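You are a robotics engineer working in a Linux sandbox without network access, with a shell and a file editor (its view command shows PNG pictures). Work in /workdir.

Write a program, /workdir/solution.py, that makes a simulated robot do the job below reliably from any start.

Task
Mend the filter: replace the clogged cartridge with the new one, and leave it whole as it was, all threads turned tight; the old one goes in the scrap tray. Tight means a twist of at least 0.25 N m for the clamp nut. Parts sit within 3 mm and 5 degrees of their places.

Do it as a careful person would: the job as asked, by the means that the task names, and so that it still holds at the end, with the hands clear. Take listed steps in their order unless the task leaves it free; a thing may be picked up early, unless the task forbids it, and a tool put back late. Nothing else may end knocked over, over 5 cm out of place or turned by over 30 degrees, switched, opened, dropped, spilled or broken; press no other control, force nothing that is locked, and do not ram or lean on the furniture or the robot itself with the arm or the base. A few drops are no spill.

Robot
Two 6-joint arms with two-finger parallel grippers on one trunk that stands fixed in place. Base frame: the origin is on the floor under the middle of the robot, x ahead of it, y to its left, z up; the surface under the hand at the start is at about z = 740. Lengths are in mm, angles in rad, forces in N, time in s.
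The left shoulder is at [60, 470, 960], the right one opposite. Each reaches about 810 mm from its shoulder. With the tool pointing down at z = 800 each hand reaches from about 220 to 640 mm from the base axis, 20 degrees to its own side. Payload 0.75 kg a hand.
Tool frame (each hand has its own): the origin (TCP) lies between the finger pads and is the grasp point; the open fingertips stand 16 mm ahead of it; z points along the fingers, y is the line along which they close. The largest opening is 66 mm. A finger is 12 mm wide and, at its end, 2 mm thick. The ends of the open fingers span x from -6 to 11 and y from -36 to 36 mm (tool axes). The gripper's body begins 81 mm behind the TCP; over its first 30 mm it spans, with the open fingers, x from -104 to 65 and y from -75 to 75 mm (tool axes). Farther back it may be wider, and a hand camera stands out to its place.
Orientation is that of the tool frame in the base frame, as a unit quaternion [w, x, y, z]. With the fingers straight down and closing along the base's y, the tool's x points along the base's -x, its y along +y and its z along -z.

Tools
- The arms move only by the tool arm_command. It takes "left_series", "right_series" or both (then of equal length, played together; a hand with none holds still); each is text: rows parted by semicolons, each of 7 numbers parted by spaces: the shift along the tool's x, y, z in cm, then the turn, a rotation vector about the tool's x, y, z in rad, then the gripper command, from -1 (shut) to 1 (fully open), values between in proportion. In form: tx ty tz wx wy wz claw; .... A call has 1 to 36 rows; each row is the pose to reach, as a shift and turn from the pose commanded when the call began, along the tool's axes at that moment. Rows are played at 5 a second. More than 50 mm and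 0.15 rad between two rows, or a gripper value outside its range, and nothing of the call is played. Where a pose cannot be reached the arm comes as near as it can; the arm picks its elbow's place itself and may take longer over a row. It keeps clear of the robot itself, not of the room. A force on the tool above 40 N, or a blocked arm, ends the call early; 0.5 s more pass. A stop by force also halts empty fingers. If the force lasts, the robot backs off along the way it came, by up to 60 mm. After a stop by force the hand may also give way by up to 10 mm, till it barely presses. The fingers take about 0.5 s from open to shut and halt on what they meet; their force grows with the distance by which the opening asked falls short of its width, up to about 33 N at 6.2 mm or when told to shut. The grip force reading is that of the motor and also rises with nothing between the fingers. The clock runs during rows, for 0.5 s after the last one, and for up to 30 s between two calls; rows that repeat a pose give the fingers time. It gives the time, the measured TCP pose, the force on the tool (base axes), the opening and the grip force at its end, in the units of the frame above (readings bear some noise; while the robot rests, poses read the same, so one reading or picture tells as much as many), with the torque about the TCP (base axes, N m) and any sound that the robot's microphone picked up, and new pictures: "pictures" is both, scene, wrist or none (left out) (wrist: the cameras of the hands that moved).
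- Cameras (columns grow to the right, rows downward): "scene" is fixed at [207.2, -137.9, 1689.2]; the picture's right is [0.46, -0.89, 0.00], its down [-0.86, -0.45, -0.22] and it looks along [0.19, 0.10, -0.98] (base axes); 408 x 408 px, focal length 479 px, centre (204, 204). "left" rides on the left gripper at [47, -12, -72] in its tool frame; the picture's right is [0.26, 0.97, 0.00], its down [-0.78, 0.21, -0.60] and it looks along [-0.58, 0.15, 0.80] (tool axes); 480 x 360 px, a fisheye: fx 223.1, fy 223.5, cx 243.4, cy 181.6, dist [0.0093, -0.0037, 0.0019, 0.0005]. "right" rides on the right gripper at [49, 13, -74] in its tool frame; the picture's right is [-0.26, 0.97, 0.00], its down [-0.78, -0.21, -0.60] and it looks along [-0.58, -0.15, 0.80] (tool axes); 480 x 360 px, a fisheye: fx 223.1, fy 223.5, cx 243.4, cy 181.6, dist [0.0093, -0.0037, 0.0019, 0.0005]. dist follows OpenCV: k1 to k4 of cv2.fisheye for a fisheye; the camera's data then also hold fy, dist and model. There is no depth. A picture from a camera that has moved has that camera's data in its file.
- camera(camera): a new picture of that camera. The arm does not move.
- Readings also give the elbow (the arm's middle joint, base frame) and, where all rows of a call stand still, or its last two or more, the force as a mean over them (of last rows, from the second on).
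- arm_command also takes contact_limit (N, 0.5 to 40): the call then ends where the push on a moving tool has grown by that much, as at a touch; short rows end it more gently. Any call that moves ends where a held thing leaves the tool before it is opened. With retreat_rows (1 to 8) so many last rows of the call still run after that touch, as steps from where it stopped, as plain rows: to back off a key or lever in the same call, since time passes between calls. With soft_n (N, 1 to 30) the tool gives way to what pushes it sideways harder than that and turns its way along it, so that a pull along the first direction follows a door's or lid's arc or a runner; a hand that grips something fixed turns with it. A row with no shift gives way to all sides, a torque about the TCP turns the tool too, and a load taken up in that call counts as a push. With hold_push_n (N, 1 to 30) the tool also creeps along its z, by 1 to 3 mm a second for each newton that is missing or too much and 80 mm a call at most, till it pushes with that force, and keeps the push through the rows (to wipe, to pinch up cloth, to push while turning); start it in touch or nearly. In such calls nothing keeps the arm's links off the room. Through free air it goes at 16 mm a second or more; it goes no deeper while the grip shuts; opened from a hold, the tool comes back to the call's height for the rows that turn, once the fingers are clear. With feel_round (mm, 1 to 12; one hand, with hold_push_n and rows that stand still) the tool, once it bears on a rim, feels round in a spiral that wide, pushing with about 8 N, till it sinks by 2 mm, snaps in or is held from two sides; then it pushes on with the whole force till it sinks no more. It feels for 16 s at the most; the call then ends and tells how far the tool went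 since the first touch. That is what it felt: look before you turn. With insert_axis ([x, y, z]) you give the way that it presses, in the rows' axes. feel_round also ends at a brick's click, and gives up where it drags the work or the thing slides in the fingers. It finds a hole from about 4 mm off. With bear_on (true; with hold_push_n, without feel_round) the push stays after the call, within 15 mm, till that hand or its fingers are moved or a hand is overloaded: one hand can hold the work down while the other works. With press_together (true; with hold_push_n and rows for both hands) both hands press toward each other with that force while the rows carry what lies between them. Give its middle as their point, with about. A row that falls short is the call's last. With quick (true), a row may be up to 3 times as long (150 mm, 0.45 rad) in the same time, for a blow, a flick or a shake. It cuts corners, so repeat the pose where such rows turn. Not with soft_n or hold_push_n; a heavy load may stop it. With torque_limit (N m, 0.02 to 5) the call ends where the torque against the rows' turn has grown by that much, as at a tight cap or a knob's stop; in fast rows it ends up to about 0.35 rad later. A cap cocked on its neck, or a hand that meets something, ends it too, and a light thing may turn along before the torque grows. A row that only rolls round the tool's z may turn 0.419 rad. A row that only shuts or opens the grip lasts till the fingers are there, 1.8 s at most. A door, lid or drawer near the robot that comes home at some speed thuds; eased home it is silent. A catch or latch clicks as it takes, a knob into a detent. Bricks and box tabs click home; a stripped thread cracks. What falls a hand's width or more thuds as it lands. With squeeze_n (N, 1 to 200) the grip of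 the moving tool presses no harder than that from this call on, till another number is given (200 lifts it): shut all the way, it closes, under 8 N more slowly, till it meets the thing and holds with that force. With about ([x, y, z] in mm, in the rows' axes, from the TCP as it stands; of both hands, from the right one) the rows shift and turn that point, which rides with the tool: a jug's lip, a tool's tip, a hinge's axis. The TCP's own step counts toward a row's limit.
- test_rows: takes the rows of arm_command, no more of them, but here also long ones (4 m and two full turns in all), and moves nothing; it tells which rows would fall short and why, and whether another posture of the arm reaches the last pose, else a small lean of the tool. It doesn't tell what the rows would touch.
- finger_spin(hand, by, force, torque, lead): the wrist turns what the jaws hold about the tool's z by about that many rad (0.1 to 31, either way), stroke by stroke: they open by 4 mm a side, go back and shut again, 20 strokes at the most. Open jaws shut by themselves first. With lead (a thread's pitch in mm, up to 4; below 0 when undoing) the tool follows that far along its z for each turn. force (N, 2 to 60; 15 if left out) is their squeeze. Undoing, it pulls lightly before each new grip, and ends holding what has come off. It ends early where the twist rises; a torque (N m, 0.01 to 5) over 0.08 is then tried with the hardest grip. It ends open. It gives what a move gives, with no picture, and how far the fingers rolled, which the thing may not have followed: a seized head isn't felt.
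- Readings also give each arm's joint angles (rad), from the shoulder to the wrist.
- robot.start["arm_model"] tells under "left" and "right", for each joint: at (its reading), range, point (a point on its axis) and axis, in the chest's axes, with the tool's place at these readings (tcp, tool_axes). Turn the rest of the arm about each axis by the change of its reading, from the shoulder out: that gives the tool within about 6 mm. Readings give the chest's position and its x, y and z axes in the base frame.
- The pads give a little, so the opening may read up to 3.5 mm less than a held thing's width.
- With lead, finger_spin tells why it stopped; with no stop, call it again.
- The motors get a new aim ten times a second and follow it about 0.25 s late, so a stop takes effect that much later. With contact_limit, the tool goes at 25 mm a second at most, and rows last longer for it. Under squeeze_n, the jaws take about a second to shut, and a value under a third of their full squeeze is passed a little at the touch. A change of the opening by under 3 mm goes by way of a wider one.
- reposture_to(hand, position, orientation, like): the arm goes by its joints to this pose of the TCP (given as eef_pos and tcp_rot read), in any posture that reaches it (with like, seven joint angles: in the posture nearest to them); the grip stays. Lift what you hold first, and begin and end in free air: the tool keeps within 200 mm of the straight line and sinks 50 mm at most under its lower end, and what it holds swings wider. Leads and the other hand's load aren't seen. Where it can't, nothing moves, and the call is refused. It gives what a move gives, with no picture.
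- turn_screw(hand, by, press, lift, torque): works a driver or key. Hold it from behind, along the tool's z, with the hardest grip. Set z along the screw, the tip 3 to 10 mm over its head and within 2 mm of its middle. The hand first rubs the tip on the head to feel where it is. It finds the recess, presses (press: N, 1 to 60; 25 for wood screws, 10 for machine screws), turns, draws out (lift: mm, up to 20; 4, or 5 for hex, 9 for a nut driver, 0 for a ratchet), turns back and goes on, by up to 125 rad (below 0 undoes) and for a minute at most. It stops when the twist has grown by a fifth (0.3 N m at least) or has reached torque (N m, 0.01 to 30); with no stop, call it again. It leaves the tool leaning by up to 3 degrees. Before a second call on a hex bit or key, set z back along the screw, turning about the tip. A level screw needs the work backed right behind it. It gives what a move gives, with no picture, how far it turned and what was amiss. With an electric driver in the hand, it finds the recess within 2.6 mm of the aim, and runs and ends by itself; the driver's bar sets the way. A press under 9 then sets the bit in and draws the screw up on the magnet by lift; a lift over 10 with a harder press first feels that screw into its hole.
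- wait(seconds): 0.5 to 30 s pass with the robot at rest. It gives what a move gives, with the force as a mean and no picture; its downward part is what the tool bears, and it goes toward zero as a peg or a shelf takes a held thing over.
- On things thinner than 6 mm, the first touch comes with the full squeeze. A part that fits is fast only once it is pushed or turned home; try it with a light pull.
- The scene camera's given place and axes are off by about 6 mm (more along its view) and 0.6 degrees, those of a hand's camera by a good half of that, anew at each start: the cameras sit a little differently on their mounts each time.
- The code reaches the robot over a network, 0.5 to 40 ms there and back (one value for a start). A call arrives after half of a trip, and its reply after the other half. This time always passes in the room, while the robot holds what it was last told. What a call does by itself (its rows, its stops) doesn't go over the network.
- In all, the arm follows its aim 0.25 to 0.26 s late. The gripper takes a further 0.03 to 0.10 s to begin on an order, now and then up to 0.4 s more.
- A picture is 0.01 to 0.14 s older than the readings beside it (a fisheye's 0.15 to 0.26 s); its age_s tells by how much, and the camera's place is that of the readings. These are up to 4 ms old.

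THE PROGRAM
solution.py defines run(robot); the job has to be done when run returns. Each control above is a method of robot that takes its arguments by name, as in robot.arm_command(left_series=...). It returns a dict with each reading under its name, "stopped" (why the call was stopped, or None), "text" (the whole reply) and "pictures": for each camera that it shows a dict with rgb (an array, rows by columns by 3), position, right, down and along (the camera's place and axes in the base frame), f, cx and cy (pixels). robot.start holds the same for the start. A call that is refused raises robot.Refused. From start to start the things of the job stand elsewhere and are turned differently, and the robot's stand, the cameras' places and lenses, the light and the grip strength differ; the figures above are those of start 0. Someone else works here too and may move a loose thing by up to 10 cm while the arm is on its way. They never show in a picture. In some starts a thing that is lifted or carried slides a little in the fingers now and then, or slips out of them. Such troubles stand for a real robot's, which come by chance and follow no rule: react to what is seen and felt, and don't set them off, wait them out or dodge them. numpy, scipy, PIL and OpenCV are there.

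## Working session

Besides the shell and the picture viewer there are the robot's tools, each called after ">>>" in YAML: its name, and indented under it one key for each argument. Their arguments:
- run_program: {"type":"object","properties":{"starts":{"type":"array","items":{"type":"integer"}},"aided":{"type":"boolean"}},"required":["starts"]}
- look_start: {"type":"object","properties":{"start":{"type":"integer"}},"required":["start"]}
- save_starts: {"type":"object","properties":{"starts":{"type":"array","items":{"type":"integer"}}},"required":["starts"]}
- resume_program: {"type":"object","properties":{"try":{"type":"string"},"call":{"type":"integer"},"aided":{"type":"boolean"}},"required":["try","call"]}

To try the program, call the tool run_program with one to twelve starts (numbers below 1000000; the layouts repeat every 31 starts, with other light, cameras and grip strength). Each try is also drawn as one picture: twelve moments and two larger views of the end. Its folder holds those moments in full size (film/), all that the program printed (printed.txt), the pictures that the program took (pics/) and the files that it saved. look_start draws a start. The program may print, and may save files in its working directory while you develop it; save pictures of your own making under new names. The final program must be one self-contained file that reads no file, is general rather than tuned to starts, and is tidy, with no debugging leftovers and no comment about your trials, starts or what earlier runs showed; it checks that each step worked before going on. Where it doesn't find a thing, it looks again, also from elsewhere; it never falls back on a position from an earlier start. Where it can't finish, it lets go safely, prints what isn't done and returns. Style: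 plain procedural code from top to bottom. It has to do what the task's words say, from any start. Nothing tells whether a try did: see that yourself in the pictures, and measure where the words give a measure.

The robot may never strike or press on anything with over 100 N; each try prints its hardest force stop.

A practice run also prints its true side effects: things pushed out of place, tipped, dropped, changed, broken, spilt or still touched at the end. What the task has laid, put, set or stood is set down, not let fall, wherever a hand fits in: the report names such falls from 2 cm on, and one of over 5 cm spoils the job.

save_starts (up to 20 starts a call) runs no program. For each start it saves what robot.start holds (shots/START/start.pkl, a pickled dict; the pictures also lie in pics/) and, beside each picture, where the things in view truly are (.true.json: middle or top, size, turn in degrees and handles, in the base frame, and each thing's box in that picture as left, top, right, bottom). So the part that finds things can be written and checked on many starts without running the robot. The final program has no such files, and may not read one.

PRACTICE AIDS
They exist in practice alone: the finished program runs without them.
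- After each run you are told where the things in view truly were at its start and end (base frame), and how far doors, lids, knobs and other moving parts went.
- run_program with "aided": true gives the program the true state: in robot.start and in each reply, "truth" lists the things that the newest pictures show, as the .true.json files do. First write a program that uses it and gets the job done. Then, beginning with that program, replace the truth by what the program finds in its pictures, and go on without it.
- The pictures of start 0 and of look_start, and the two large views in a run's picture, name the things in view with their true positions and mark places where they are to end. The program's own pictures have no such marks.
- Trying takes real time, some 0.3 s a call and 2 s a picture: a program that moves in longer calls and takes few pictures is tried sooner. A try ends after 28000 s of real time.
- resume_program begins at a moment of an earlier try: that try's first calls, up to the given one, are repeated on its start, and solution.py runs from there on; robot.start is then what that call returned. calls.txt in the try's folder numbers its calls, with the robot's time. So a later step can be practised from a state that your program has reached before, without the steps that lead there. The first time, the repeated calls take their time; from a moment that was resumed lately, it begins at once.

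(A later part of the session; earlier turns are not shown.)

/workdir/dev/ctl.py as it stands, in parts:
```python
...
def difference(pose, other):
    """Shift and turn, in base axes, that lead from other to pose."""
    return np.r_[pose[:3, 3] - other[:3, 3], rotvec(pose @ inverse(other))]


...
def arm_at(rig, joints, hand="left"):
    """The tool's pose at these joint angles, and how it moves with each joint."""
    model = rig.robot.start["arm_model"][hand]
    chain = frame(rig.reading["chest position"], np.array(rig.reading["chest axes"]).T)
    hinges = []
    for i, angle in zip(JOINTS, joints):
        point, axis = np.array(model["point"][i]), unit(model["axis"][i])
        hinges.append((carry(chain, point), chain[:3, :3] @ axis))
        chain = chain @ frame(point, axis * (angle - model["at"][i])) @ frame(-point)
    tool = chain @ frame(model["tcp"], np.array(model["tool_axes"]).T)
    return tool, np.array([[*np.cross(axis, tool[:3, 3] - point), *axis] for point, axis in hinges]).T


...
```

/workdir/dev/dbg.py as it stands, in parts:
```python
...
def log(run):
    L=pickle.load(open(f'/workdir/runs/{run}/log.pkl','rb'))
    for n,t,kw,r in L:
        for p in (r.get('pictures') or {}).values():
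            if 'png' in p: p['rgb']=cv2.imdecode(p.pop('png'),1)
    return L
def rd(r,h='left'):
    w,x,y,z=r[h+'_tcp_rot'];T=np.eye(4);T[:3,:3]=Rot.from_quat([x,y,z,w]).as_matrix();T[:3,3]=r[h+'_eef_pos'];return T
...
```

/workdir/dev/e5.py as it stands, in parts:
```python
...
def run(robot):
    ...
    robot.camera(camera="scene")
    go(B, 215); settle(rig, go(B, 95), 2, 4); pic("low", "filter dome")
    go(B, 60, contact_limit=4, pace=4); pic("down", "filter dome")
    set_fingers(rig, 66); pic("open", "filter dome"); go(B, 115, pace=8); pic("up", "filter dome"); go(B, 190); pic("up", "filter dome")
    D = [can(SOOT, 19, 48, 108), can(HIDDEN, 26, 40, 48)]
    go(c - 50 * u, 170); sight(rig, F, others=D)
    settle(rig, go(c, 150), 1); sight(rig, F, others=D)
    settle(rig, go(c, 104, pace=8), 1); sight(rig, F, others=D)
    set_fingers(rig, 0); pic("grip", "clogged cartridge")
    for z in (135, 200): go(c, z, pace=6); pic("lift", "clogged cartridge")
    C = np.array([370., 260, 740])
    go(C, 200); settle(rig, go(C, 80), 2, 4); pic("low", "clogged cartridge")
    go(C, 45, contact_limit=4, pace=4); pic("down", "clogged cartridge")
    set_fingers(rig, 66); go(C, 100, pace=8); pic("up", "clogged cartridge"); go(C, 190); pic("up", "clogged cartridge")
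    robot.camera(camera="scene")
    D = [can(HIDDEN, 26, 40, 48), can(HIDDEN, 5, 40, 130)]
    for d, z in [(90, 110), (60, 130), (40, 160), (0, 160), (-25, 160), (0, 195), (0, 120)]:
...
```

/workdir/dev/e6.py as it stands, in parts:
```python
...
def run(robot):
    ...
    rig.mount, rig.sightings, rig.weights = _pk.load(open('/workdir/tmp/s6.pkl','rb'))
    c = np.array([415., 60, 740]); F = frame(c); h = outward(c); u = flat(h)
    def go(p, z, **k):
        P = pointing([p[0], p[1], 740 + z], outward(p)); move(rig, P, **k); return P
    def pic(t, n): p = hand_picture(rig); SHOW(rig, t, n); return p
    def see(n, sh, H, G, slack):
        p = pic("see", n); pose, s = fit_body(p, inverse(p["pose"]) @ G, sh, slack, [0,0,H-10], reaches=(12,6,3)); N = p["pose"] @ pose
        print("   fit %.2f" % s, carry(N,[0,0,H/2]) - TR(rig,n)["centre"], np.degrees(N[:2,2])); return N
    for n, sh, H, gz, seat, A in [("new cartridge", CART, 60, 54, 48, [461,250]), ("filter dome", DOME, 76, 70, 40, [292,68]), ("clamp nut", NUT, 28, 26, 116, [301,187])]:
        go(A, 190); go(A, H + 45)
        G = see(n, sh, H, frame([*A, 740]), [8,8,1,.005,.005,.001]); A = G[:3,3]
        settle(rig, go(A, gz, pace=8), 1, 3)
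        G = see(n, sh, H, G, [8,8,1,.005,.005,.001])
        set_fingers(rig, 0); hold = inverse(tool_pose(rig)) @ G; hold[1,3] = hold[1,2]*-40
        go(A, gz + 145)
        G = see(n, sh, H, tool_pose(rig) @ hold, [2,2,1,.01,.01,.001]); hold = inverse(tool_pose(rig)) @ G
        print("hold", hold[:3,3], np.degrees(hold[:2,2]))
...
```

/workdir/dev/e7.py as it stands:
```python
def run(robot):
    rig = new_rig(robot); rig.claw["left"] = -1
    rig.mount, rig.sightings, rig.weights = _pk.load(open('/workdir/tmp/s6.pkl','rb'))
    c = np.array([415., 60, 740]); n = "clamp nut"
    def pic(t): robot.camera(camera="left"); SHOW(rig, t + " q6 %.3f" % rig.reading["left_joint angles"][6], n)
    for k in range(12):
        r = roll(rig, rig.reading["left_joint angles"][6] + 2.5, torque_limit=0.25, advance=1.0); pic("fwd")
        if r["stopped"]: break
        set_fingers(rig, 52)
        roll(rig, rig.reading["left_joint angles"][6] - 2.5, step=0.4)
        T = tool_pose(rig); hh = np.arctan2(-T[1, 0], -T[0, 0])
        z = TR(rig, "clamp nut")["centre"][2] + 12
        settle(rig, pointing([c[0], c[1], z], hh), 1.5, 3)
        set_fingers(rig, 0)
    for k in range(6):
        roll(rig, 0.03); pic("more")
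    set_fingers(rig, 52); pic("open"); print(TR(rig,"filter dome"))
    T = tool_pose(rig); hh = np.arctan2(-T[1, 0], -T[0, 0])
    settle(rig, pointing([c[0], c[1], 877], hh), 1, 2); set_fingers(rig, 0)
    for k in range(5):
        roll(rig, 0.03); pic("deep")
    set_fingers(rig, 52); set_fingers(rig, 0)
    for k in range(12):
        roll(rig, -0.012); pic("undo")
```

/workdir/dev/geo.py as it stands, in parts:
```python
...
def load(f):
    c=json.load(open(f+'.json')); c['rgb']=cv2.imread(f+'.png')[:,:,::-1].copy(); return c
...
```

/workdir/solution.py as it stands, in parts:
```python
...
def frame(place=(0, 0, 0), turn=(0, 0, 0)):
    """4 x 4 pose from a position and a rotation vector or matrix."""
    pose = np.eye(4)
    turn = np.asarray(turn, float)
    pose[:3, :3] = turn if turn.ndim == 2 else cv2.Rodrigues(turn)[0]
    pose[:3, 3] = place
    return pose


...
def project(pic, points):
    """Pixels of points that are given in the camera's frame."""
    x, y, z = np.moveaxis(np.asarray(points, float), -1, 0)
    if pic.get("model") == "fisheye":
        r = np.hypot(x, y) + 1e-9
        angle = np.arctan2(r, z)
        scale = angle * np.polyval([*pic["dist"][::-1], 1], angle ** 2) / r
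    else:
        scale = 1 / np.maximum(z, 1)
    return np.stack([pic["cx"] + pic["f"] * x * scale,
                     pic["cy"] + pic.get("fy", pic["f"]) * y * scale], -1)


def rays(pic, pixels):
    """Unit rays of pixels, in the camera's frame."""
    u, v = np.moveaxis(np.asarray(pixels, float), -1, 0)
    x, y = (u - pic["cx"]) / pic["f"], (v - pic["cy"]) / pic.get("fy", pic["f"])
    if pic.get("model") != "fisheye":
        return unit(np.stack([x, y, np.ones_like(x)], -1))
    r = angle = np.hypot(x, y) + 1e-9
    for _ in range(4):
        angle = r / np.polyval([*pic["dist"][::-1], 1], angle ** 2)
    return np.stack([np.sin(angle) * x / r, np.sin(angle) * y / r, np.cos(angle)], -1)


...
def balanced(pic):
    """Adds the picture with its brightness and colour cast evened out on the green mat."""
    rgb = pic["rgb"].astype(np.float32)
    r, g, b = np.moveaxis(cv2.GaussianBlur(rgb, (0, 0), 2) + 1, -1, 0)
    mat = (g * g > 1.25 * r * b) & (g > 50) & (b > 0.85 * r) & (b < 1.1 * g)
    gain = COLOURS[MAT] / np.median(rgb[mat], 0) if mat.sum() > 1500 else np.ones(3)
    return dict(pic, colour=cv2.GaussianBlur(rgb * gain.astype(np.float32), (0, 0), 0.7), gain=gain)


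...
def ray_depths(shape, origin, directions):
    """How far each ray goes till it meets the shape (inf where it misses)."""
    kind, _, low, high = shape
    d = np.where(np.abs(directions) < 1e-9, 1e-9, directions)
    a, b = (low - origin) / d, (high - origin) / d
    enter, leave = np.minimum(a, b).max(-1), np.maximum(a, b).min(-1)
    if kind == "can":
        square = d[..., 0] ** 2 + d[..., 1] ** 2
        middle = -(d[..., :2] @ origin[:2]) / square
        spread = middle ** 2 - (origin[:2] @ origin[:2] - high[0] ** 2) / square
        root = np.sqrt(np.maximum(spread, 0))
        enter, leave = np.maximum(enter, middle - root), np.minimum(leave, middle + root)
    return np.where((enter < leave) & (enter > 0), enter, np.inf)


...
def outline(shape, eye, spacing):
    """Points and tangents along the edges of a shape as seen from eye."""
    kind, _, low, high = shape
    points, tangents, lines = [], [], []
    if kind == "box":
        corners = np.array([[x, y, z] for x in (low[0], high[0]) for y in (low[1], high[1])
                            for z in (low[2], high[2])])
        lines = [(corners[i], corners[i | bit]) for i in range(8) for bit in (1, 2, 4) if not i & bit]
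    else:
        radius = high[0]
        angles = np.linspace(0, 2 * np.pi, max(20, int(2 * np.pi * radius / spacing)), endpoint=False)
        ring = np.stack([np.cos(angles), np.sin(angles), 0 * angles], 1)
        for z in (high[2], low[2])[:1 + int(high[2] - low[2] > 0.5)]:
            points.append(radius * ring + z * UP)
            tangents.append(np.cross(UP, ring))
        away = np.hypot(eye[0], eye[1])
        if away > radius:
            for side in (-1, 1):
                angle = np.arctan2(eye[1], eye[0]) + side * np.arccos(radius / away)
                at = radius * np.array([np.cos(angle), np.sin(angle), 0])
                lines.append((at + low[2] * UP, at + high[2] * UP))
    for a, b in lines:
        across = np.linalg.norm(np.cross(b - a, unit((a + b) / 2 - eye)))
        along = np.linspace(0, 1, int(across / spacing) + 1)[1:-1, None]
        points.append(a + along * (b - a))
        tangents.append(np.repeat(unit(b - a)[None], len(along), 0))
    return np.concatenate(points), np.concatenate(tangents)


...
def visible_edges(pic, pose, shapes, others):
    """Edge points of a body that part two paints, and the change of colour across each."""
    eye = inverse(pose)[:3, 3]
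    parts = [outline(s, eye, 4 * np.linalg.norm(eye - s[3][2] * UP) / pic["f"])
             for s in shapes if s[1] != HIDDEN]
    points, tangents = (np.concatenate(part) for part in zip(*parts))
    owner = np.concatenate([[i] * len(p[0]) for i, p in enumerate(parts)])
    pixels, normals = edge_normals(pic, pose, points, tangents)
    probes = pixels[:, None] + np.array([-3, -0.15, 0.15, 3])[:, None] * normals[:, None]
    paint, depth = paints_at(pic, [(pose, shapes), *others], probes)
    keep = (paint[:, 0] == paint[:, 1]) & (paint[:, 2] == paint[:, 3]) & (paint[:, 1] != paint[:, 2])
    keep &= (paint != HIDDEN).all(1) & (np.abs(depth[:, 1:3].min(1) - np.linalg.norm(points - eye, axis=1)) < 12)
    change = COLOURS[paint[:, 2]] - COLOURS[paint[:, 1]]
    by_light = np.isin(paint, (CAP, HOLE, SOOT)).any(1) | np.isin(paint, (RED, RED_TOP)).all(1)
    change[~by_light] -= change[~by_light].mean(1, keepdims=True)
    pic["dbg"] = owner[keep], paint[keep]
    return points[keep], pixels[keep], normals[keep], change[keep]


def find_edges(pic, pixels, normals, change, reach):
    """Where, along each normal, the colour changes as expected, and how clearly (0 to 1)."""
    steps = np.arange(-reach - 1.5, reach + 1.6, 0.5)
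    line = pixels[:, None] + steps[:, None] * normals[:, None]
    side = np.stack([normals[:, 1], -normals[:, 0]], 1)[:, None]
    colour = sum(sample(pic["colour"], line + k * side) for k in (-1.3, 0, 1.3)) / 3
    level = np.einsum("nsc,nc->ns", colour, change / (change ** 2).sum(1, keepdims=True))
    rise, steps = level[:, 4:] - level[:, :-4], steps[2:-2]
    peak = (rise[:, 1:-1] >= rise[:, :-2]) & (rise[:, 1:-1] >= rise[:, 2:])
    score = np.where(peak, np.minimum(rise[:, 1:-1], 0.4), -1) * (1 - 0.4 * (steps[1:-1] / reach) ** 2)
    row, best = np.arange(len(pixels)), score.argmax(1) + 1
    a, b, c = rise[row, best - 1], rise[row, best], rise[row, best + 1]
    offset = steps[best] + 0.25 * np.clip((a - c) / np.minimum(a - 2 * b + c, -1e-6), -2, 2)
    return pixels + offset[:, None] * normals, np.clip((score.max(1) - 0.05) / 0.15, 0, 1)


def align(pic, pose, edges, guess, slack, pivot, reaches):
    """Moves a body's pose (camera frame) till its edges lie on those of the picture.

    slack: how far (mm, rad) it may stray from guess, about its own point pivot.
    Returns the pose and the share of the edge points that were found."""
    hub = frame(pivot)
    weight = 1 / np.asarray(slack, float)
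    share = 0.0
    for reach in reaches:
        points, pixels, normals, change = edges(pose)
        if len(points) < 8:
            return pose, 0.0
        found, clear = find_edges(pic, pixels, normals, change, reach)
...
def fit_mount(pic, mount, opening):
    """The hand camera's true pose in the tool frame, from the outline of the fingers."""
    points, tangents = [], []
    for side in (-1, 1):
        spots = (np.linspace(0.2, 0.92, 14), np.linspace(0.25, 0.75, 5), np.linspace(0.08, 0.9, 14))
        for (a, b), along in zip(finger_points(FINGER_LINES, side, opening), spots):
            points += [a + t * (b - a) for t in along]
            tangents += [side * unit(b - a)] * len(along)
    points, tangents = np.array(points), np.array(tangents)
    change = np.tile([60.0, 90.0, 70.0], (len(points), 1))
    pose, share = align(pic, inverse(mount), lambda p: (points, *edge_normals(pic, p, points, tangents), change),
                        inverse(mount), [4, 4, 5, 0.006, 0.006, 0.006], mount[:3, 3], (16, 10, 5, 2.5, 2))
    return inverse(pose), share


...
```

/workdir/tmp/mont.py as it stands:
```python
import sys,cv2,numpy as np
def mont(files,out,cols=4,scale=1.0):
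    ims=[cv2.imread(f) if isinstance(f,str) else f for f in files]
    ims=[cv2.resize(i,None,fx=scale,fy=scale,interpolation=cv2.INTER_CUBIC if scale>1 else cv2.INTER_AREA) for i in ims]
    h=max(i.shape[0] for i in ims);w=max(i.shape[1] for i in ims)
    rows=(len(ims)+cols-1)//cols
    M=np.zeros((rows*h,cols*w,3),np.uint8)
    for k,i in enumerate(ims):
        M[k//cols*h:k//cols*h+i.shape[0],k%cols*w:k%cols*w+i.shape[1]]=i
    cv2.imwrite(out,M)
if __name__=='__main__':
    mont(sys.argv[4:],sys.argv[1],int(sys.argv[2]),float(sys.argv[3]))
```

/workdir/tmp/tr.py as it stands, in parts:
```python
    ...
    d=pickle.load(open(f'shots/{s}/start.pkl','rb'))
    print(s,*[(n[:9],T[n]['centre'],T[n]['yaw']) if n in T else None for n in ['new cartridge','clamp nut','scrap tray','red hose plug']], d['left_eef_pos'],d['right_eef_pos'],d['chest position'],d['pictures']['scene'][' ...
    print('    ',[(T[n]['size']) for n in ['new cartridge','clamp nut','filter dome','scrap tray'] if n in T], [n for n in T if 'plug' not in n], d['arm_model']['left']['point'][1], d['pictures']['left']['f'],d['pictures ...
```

```bash
cd /workdir; mkdir -p dev/old; mv dev/e?.py dev/base.py dev/old/; cp dev/vis.py dev/ctl.py dev/wrap.py dev/old/
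cat > dev/vis.py <<'EOF'
"""Replaces the clogged cartridge of the filter.

The hand camera finds the things by matching simple solid models to its pictures. Sightings of the
bolted filter also teach how far the arm's readings are off. Lengths are in mm, angles in rad.
"""
from types import SimpleNamespace

import cv2
import numpy as np
from scipy.spatial.transform import Rotation

UP = np.array([0.0, 0.0, 1.0])


class Unfinished(Exception):
    """The job cannot go on."""


class Lost(Exception):
    """A part is not where it should be, and has to be fetched again."""


# ---------------------------------------------------------------- poses

def frame(place=(0, 0, 0), turn=(0, 0, 0)):
    """4 x 4 pose from a position and a rotation vector or matrix."""
    pose = np.eye(4)
    turn = np.array(turn, float)
    pose[:3, :3] = turn if turn.ndim == 2 else cv2.Rodrigues(turn)[0]
    pose[:3, 3] = place
    return pose


def inverse(pose):
    return frame(-pose[:3, :3].T @ pose[:3, 3], pose[:3, :3].T)


def carry(pose, points):
    return np.asarray(points, float) @ pose[:3, :3].T + pose[:3, 3]


def rotvec(pose):
    return Rotation.from_matrix(pose[:3, :3]).as_rotvec()


def unit(v):
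    v = np.asarray(v, float)
    return v / (np.linalg.norm(v, axis=-1, keepdims=True) + 1e-12)


def swing(a, b):
    """The least rotation that takes direction a to direction b."""
    axis = np.cross(a, b)
    return unit(axis) * np.arctan2(np.linalg.norm(axis), np.dot(a, b))


def difference(pose, other):
    """Shift and turn, in base axes, that lead from other to pose."""
    return np.r_[pose[:3, 3] - other[:3, 3], rotvec(pose @ inverse(other))]


def displaced(pose, shift=(0, 0, 0), turn=(0, 0, 0)):
    return frame(pose[:3, 3] + shift, frame(turn=turn)[:3, :3] @ pose[:3, :3])


def apart(pose, other):
    """Level distance between two poses."""
    return np.hypot(*(pose[:2, 3] - other[:2, 3]))


def flat(heading):
    return np.array([np.cos(heading), np.sin(heading), 0])


def ramp(value, zero, one):
    return np.clip((value - zero) / (one - zero), 0, 1)


# ---------------------------------------------------------------- the things

HIDDEN, MAT, PLATE, BLOCK, RED, RED_TOP, CAP, PLEATS, HOLE, SOOT, GLASS, GLASS_TOP, YELLOW = range(13)
COLOURS = np.array([
    [0, 0, 0], [105, 140, 118], [100, 100, 108], [85, 120, 160], [150, 45, 42], [205, 75, 70],
    [240, 240, 238], [155, 150, 138], [60, 60, 60], [45, 45, 42], [115, 132, 122], [135, 152, 143],
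    [190, 165, 55]], float)


def box(paint, half_x, half_y, foot, top):
    return "box", paint, np.array([-half_x, -half_y, foot]), np.array([half_x, half_y, top])


def can(paint, radius, foot, top):
    return "can", paint, np.array([-radius, -radius, foot]), np.array([radius, radius, top])


def model(name, shapes, seat=0.0):
    """A thing whose origin is the middle of its foot. seat: that foot's height in the whole filter."""
    half_x, half_y, height = np.max([shape[3] for shape in shapes], 0)
    return SimpleNamespace(name=name, shapes=shapes, seat=seat, height=height, radius=half_x,
                           size=np.linalg.norm([half_x, half_y, height / 2]))


def lifted(shapes, height):
    return [(kind, paint, low + height * UP, high + height * UP) for kind, paint, low, high in shapes]


TABLE = 740.0
ROD_TOP = 128.4
PITCH = 1.25
THREAD = 7.5
TRAY_FLOOR = 4.0
NUT = model("clamp nut", [can(RED, 10, 0, 13.2), can(RED, 18.9, 13.2, 27.95),
                          can(RED_TOP, 18.9, 27.95, 28)], seat=116)
DOME = model("dome", [can(GLASS, 28.4, 0, 75.9), can(GLASS_TOP, 28.4, 75.9, 75.95),
                      can(GLASS, 5, 75.95, 76)], seat=40)
OLD = model("clogged cartridge", [can(SOOT, 19, 0, 60)], seat=48)
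NEW = model("new cartridge", [can(CAP, 19, 0, 3), can(PLEATS, 18.5, 3, 57), can(CAP, 19, 57, 59.95),
                              can(HOLE, 5.3, 59.95, 60)], seat=48)
TRAY = model("scrap tray", [box(YELLOW, 75, 60, 0, 35)])
BASE = model("filter", [box(PLATE, 54.9, 75, 0, 6), box(BLOCK, 37.2, 44.4, 6, 38.7),
                        box(HIDDEN, 12, 78, 10, 34)])
ROD = [can(HIDDEN, 25, 38.7, 48), can(HIDDEN, 4, 48, ROD_TOP)]
WHOLE = model("filter", [*BASE.shapes, can(HIDDEN, 29.5, DOME.seat, NUT.seat - 12),
                         *lifted(NUT.shapes[1:], NUT.seat)])


# ---------------------------------------------------------------- pictures

def given_pose(pic):
    axes = np.array([pic["right"], pic["down"], pic["along"]], float).T
    return frame(pic["position"], Rotation.from_matrix(axes).as_matrix())


def project(pic, points):
    """Pixels of points that are given in the camera's frame."""
    x, y, z = np.moveaxis(np.asarray(points, float), -1, 0)
    if pic.get("model") == "fisheye":
        r = np.hypot(x, y) + 1e-9
        angle = np.arctan2(r, z)
        scale = angle * np.polyval([*pic["dist"][::-1], 1], angle ** 2) / r
    else:
        scale = 1 / np.maximum(z, 1)
    return np.stack([pic["cx"] + pic["f"] * x * scale,
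                     pic["cy"] + pic.get("fy", pic["f"]) * y * scale], -1)


def rays(pic, pixels):
    """Unit rays of pixels, in the camera's frame."""
    u, v = np.moveaxis(np.asarray(pixels, float), -1, 0)
    x, y = (u - pic["cx"]) / pic["f"], (v - pic["cy"]) / pic.get("fy", pic["f"])
    if pic.get("model") != "fisheye":
        return unit(np.stack([x, y, np.ones_like(x)], -1))
    r = angle = np.hypot(x, y) + 1e-9
    for _ in range(4):
        angle = r / np.polyval([*pic["dist"][::-1], 1], angle ** 2)
    return np.stack([np.sin(angle) * x / r, np.sin(angle) * y / r, np.cos(angle)], -1)


def sample(image, pixels):
    pixels = np.asarray(pixels, np.float32)
    return cv2.remap(image, pixels[..., 0], pixels[..., 1], cv2.INTER_CUBIC,
                     borderMode=cv2.BORDER_REPLICATE)


def in_view(pic, pixels):
    """Which of a table of pixels lie in the picture and clear of the fingers."""
    rows, cols = pic["rgb"].shape[:2]
    u, v = pixels[..., 0], pixels[..., 1]
    inside = (u > 1) & (u < cols - 2) & (v > 1) & (v < rows - 2)
    if "fingers" in pic:
        inside &= (np.hypot(u - pic["cx"], v - pic["cy"]) < 236) & (sample(pic["fingers"], pixels) == 0)
    return inside


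def balanced(pic):
    """Adds the picture with its brightness and colour cast evened out on the green mat."""
    rgb = pic["rgb"].astype(np.float32)
    r, g, b = np.moveaxis(cv2.GaussianBlur(rgb, (0, 0), 2) + 1, -1, 0)
    mat = (g * g > 1.25 * r * b) & (g > 50) & (b > 0.85 * r) & (b < 1.1 * g)
    gain = COLOURS[MAT] / np.median(rgb[mat], 0) if mat.sum() > 1500 else np.ones(3)
    return dict(pic, colour=cv2.GaussianBlur(rgb * gain.astype(np.float32), (0, 0), 0.7),
                pose=given_pose(pic))


def likeness(colour):
    """How well each pixel suits each paint (0 to 1)."""
    r, g, b = np.log(np.moveaxis(np.maximum(colour, 0), -1, 0) + 8)
    green, light = g - (r + b) / 2, colour.mean(-1)
    plain = ramp(np.abs(r - b), 0.45, 0.3)
    grey = plain * ramp(np.abs(green), 0.16, 0.08)
    on_mat = (green > 0.12) & (plain > 0.5)
    green_share = green / (np.percentile(green[on_mat], 60) if on_mat.sum() > 50 else 0.21)
    red = ramp(r - g, 0.35, 0.6) * ramp(g - b, 0.55, 0.3)
    glass = plain * ramp(green_share, 0.85, 0.65) * ramp(green_share, 0.05, 0.2) * ramp(light, 60, 85)
    return {MAT: plain * ramp(green, 0.1, 0.15) * ramp(green, 0.5, 0.4),
            PLATE: grey * ramp(light, 170, 130), BLOCK: ramp(b - r, 0.25, 0.45) * ramp(b - g, 0.05, 0.15),
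            RED: red, RED_TOP: red, GLASS: glass, GLASS_TOP: glass,
            CAP: grey * ramp(light, 135, 180), PLEATS: grey * ramp(light, 235, 200) * ramp(light, 40, 70),
            SOOT: ramp(light, 90, 65) * ramp(green, 0.2, 0.12),
            YELLOW: ramp(g - b, 0.45, 0.7) * ramp(r - g, 0.5, 0.35)}


# ---------------------------------------------------------------- finding things by their colours

def ray_depths(shape, origin, directions):
    """How far each ray goes till it meets the shape (inf where it misses)."""
    kind, _, low, high = shape
    d = np.where(np.abs(directions) < 1e-9, 1e-9, directions)
    a, b = (low - origin) / d, (high - origin) / d
    enter, leave = np.minimum(a, b).max(-1), np.maximum(a, b).min(-1)
    if kind == "can":
        square = d[..., 0] ** 2 + d[..., 1] ** 2
        middle = -(d[..., :2] @ origin[:2]) / square
        spread = middle ** 2 - (origin[:2] @ origin[:2] - high[0] ** 2) / square
        root = np.sqrt(np.maximum(spread, 0))
        enter, leave = np.maximum(enter, middle - root), np.minimum(leave, middle + root)
    return np.where((enter < leave) & (enter > 0), enter, np.inf)


def paints_along(shapes, eye, directions):
    """The paint and the depth that rays from eye meet."""
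    paint, depth = np.full(directions.shape[:-1], MAT), np.full(directions.shape[:-1], np.inf)
    for shape in shapes:
        met = ray_depths(shape, eye, directions)
        paint[met < depth] = shape[1]
        depth = np.minimum(depth, met)
    return paint, depth


def match(pic, thing, pose, span):
    """Slides a thing level, by up to span, to where the picture looks most like it.

    Returns that pose and a score (0 to 1)."""
    eye, middle = pic["pose"][:3, 3], carry(pose, thing.height / 2 * UP)
    grain = thing.size / 17
    slide = int(span / grain) + 1
    steps = grain * np.arange(-20 - slide, 21 + slide)
    across = unit(np.cross(middle - eye, [1, 0, 0]))
    points = middle + steps[:, None] * across + steps[:, None, None] * unit(np.cross(middle - eye, across))
    pixels = project(pic, carry(inverse(pic["pose"]), points))
    seen = in_view(pic, pixels)
    if not seen[20:-20, 20:-20].any():
        return pose, 0.0
    suits = likeness(sample(pic["colour"], pixels))
    directions = unit(points[slide:-slide, slide:-slide] - eye) @ pose[:3, :3]
    paint = paints_along(thing.shapes, carry(inverse(pose), eye), directions)[0]
    regions = [(paint == p, suits[p]) for p in suits if p != MAT and np.sum(paint == p) > 8]
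    ring = (cv2.dilate(np.uint8(paint != MAT), np.ones((7, 7), np.uint8)) > 0) & (paint == MAT)
    alike = np.max([suit for _, suit in regions], 0)
    regions.append((ring, (0.6 + 0.4 * suits[MAT]) * (1 - 0.9 * alike)))
    logs = [np.log(0.02 + cv2.matchTemplate(np.float32(np.where(seen, suit, 0.25)),
                                            np.float32(mask / mask.sum()), cv2.TM_CCORR))
            for mask, suit in regions]
    score = np.exp(np.average(logs, 0, [np.sqrt(mask.sum()) for mask, _ in regions]))
    row, col = np.unravel_index(score.argmax(), score.shape)
    ray = points[row + 20, col + 20] - eye
    return displaced(pose, eye + ray * (middle[2] - eye[2]) / ray[2] - middle), float(score.max())


def search(pic, thing, postures):
    """The pose anywhere on the table, in any of the postures, that matches best, and its score."""
    found = [match(pic, thing, displaced(posture, (x, y, 0)), 60)
             for x in range(190, 740, 90) for y in range(-450, 541, 90) for posture in postures]
    found.sort(key=lambda entry: -entry[1])
    return max((match(pic, thing, pose, 15) for pose, _ in found[:8]), key=lambda entry: entry[1])


# ---------------------------------------------------------------- measuring things by their edges

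def outline(shape, eye, spacing):
    """Points and tangents along the edges of a shape as seen from eye."""
    kind, _, low, high = shape
    points, tangents, lines = [], [], []
    if kind == "box":
        corners = np.array([[x, y, z] for x in (low[0], high[0]) for y in (low[1], high[1])
                            for z in (low[2], high[2])])
        lines = [(corners[i], corners[i | bit]) for i in range(8) for bit in (1, 2, 4) if not i & bit]
    else:
        radius = high[0]
        angles = np.linspace(0, 2 * np.pi, max(20, int(2 * np.pi * radius / spacing)), endpoint=False)
        ring = np.stack([np.cos(angles), np.sin(angles), 0 * angles], 1)
        for z in (high[2], low[2])[:1 + int(high[2] - low[2] > 0.5)]:
            points.append(radius * ring + z * UP)
            tangents.append(np.cross(UP, ring))
        away = np.hypot(eye[0], eye[1])
        if away > radius:
            for side in (-1, 1):
                at = radius * flat(np.arctan2(eye[1], eye[0]) + side * np.arccos(radius / away))
                lines.append((at + low[2] * UP, at + high[2] * UP))
    for a, b in lines:
        across = np.linalg.norm(np.cross(b - a, unit((a + b) / 2 - eye)))
        along = np.linspace(0, 1, int(across / spacing) + 1)[1:-1, None]
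        points.append(a + along * (b - a))
        tangents.append(np.repeat(unit(b - a)[None], len(along), 0))
    return np.concatenate(points), np.concatenate(tangents)


def edge_normals(pic, pose, points, tangents):
    pixels = project(pic, carry(pose, points))
    along = unit(project(pic, carry(pose, points + 0.05 * tangents)) - pixels)
    return pixels, np.stack([-along[:, 1], along[:, 0]], 1)


def visible_edges(pic, pose, shapes):
    """Edge points of a body that part two paints, and the change of colour across each."""
    eye = inverse(pose)[:3, 3]
    parts = [outline(s, eye, 4 * np.linalg.norm(eye - s[3][2] * UP) / pic["f"])
             for s in shapes if s[1] != HIDDEN]
    points, tangents = (np.concatenate(part) for part in zip(*parts))
    pixels, normals = edge_normals(pic, pose, points, tangents)
    probes = pixels[:, None] + np.array([-3, -0.15, 0.15, 3])[:, None] * normals[:, None]
    paint, depth = paints_along(shapes, eye, rays(pic, probes) @ pose[:3, :3])
    paint[(paint == HIDDEN) & np.isin(paint, (RED, RED_TOP)).any(1, keepdims=True)] = GLASS
    keep = (paint[:, 0] == paint[:, 1]) & (paint[:, 2] == paint[:, 3]) & (paint[:, 1] != paint[:, 2])
    keep &= ((paint != HIDDEN) & in_view(pic, probes)).all(1)
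    keep &= np.abs(depth[:, 1:3].min(1) - np.linalg.norm(points - eye, axis=1)) < 12
    change = COLOURS[paint[:, 2]] - COLOURS[paint[:, 1]]
    by_light = (np.isin(paint, (CAP, HOLE, SOOT)).any(1) | np.isin(paint, (RED, RED_TOP)).all(1)
                | np.isin(paint, (GLASS, GLASS_TOP)).all(1))
    change[~by_light] -= change[~by_light].mean(1, keepdims=True)
    return points[keep], pixels[keep], normals[keep], change[keep]


def find_edges(pic, pixels, normals, change, reach):
    """Where, along each normal, the colour changes as expected, and how clearly (0 to 1)."""
    steps = np.arange(-reach - 1.5, reach + 1.6, 0.5)
    line = pixels[:, None] + steps[:, None] * normals[:, None]
    side = np.stack([normals[:, 1], -normals[:, 0]], 1)[:, None]
    colour = sum(sample(pic["colour"], line + k * side) for k in (-1.3, 0, 1.3)) / 3
    level = np.einsum("nsc,nc->ns", colour, change / (change ** 2).sum(1, keepdims=True))
    rise, steps = level[:, 4:] - level[:, :-4], steps[2:-2]
    peak = (rise[:, 1:-1] >= rise[:, :-2]) & (rise[:, 1:-1] >= rise[:, 2:])
    score = np.where(peak, np.minimum(rise[:, 1:-1], 0.4), -1) * (1 - 0.4 * (steps[1:-1] / reach) ** 2)
    row, best = np.arange(len(pixels)), score.argmax(1) + 1
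    a, b, c = rise[row, best - 1], rise[row, best], rise[row, best + 1]
    offset = steps[best] + 0.25 * np.clip((a - c) / np.minimum(a - 2 * b + c, -1e-6), -2, 2)
    return pixels + offset[:, None] * normals, ramp(score.max(1), 0.05, 0.2)


def align(pic, guess, edges, slack, pivot, reaches):
    """Moves a body's pose (camera frame) till its edges lie on those of the picture.

    slack: how far (mm, rad) it may stray from guess, about its own point pivot.
    Returns the pose and the share of the edge points that were found."""
    hub, weight = frame(pivot), 1 / np.asarray(slack, float)
    pose, share = guess, 0.0
    for reach in reaches:
        points, pixels, normals, change = edges(pose)
        if len(points) < 8:
            return pose, 0.0
        found, clear = find_edges(pic, pixels, normals, change, reach)
        for scale in np.maximum(0.5, reach / np.arange(1.5, 8, 1.5)):
            trials = [pose @ hub @ frame(s[:3], s[3:]) @ inverse(hub) for s in 1e-4 * np.eye(7, 6, -1)]
            misses = np.array([((project(pic, carry(t, points)) - found) * normals).sum(1) for t in trials])
            miss, slope = misses[0], (misses[1:] - misses[0]).T / 1e-4
            trust = clear / (1 + (miss / scale) ** 2) / max(0.8, scale)
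            stray = difference(inverse(guess @ hub) @ pose @ hub, frame())
            step = np.linalg.lstsq(np.vstack([slope * trust[:, None], np.diag(weight)]),
                                   -np.r_[miss * trust, stray * weight], rcond=None)[0]
            pose = pose @ hub @ frame(step[:3], step[3:]) @ inverse(hub)
            share = float(np.mean((np.abs(miss) < 1.2) & (clear > 0.2)))
    return pose, share


def measure(pic, thing, pose, slack, reaches=(12, 6, 3)):
    """A thing's exact pose in the base frame, and the share of its edges that were found."""
    seen, share = align(pic, inverse(pic["pose"]) @ pose, lambda p: visible_edges(pic, p, thing.shapes),
                        slack, (thing.height - 12) * UP, reaches)
    return pic["pose"] @ seen, share


FINGER_LINES = np.array([[[14.5, 17.6, -20], [7.2, 2.1, 16]], [[7.2, 0, 16], [-2.7, 0, 16]],
                         [[-2.7, 0, 16], [-19.05, 4.56, -30]]])
FINGER_HULLS = [np.array([[7.2, 0, 16], [7.2, 2.1, 16], [-2.7, 0, 16], [-28, 7, -56], [20, 5.5, -40],
                          [19, 27, -40], [14.5, 17.6, -20], [-19, 4.6, -30], [-11, 2.3, -7]]),
                np.array([[20, 5.5, -40], [27, 6, -47], [27, 7, -55], [20, 7, -62], [-28, 7, -56],
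                          [-28, 9, -75], [-28, 35, -75], [20, 32, -62], [27, 30, -55], [27, 30, -46],
                          [19, 29, -38]])]


def finger_points(points, side, width):
    return (points + [0, width / 2, 0]) * [1, side, 1]


def finger_mask(pic, mount, width):
    mask = np.zeros(pic["rgb"].shape[:2], np.uint8)
    for side in (-1, 1):
        for hull in FINGER_HULLS:
            between = (hull[:, None] + hull[None]).reshape(-1, 3) / 2
            pixels = project(pic, carry(inverse(mount), finger_points(between, side, width)))
            cv2.fillConvexPoly(mask, cv2.convexHull(np.round(pixels).astype(np.int32)), 1)
    return cv2.dilate(mask, np.ones((5, 5), np.uint8))


def measure_mount(pic, mount, width):
    """The hand camera's true pose in the tool frame, from the outline of the fingers."""
    points, tangents = [], []
    spots = (np.linspace(0.2, 0.92, 14), np.linspace(0.25, 0.75, 5), np.linspace(0.08, 0.9, 14))
    for side in (-1, 1):
        for (a, b), along in zip(finger_points(FINGER_LINES, side, width), spots):
            points += [a + t * (b - a) for t in along]
            tangents += [side * unit(b - a)] * len(along)
    points, tangents = np.array(points), np.array(tangents)
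    change = np.tile(COLOURS[MAT] - COLOURS[SOOT], (len(points), 1))
    pose, share = align(pic, inverse(mount), lambda p: (points, *edge_normals(pic, p, points, tangents), change),
                        [4, 4, 5, 0.006, 0.006, 0.006], mount[:3, 3], (16, 10, 5, 2.5, 2))
    return inverse(pose), share
EOF
cat > tmp/t1.py <<'EOF'
import sys,time,json; sys.path[:0]=['dev','tmp']
exec(open('dev/vis.py').read())
from dbg import *
for s in range(12):
    S=pickle.load(open(f'shots/{s}/start.pkl','rb'));d={}
    for c in ('left','right','scene'):
        for x in json.load(open(f'shots/{s}/pics/000_{c}.true.json'))['things']: d.setdefault(x['name'],x)
    for c in ('scene','left'):
        pic=balanced(S['pictures'][c])
        if c=='left': pic['fingers']=finger_mask(pic,inverse(rd(S))@given_pose(pic),66)
        o='%d %5s'%(s,c);t=time.time()
        for th,n,k in [(WHOLE,'clamp nut',6),(TRAY,'scrap tray',6),(NEW,'new cartridge',1)]:
            p,sc=search(pic,th,[frame(740*UP,a*np.pi/k*UP) for a in range(k)])
            o+=' | %.2f %s %3.0f'%(sc,(p[:2,3]-d[n]['centre'][:2]).round(),np.degrees(rotvec(p)[2]))
        print(o,'%.1fs'%(time.time()-t))
EOF
python3 tmp/t1.py
```

```text
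0 scene | 0.63 [-9. 10.]   0 | 0.77 [-8.  7.]   0 | 0.75 [-10.  12.]   0 4.1s
0  left | 0.71 [-10. -10.]   0 | 0.81 [-17. -12.]   0 | 0.81 [-12. -13.]   0 4.1s
1 scene | 0.86 [14.  2.]   0 | 0.98 [17.  6.]   0 | 0.80 [13.  3.]   0 3.7s
1  left | 0.68 [ 24. -12.]   0 | 0.78 [ 21. -13.]   0 | 0.82 [ 22. -10.]   0 3.7s
2 scene | 0.81 [18.  1.]   0 | 0.83 [14.  1.]   0 | 0.86 [19.  3.]   0 3.2s
2  left | 0.76 [16. -8.]   0 | 0.63 [-2. -6.]   0 | 0.78 [ 28. -13.]   0 3.8s
3 scene | 0.87 [1. 2.]   0 | 0.58 [1. 3.]   0 | 0.84 [5. 3.]   0 3.7s
3  left | 0.88 [ -7. -27.]   0 | 0.54 [ 21. -46.]  90 | 0.86 [ -9. -18.]   0 3.4s
4 scene | 0.85 [-7. -6.]   0 | 0.89 [-6. -7.]   0 | 0.60 [ 114. -242.]   0 4.0s
4  left | 0.79 [ 3. -2.]   0 | 0.85 [3. 8.]   0 | 0.87 [ 7. -3.]   0 3.4s
5 scene | 0.92 [ 0. 13.]   0 | 0.95 [-0. 15.]   0 | 0.79 [ 1. 11.]   0 4.0s
5  left | 0.81 [-12. -28.]   0 | 0.91 [ -2. -35.]   0 | 0.76 [ 38. 266.]   0 3.2s
6 scene | 0.51 [ 9. 13.]   0 | 0.57 [ 49. -10.]  60 | 0.72 [ 6. 13.]   0 3.5s
6  left | 0.59 [-10. -15.]   0 | 0.86 [ -7. -22.]   0 | 0.69 [100. 163.]   0 3.6s
7 scene | 0.88 [-3.  7.]   0 | 0.78 [-4.  4.]   0 | 0.90 [-4.  7.]   0 4.1s
7  left | 0.84 [0. 2.]   0 | 0.54 [ 11. -11.]  90 | 0.78 [-1.  1.]   0 2.6s
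8 scene | 0.91 [-12.   0.]   0 | 0.99 [-11.  -4.]   0 | 0.71 [ 251. -334.]   0 3.6s
8  left | 0.76 [5. 4.]   0 | 0.47 [ -5. -14.] 150 | 0.71 [-1.  7.]   0 3.4s
9 scene | 0.84 [ 4. -3.]   0 | 0.75 [ 4. -1.]   0 | 0.91 [ 4. -2.]   0 3.2s
9  left | 0.86 [ -2. -34.]   0 | 0.81 [ -4. -46.]   0 | 0.84 [ -5. -28.]   0 3.6s
10 scene | 0.70 [ 3. -6.]   0 | 0.67 [ 9. -6.]   0 | 0.89 [ 7. -5.]   0 3.6s
10  left | 0.66 [ 5. 16.]   0 | 0.64 [-24.  25.] 150 | 0.78 [-5. 16.]   0 3.4s
11 scene | 0.83 [5. 9.]   0 | 0.38 [-76.  21.] 150 | 0.92 [1. 7.]   0 3.1s
11  left | 0.82 [ -9. -12.]   0 | 0.87 [ -4. -21.]   0 | 0.80 [ -9. -12.]   0 3.3s
```

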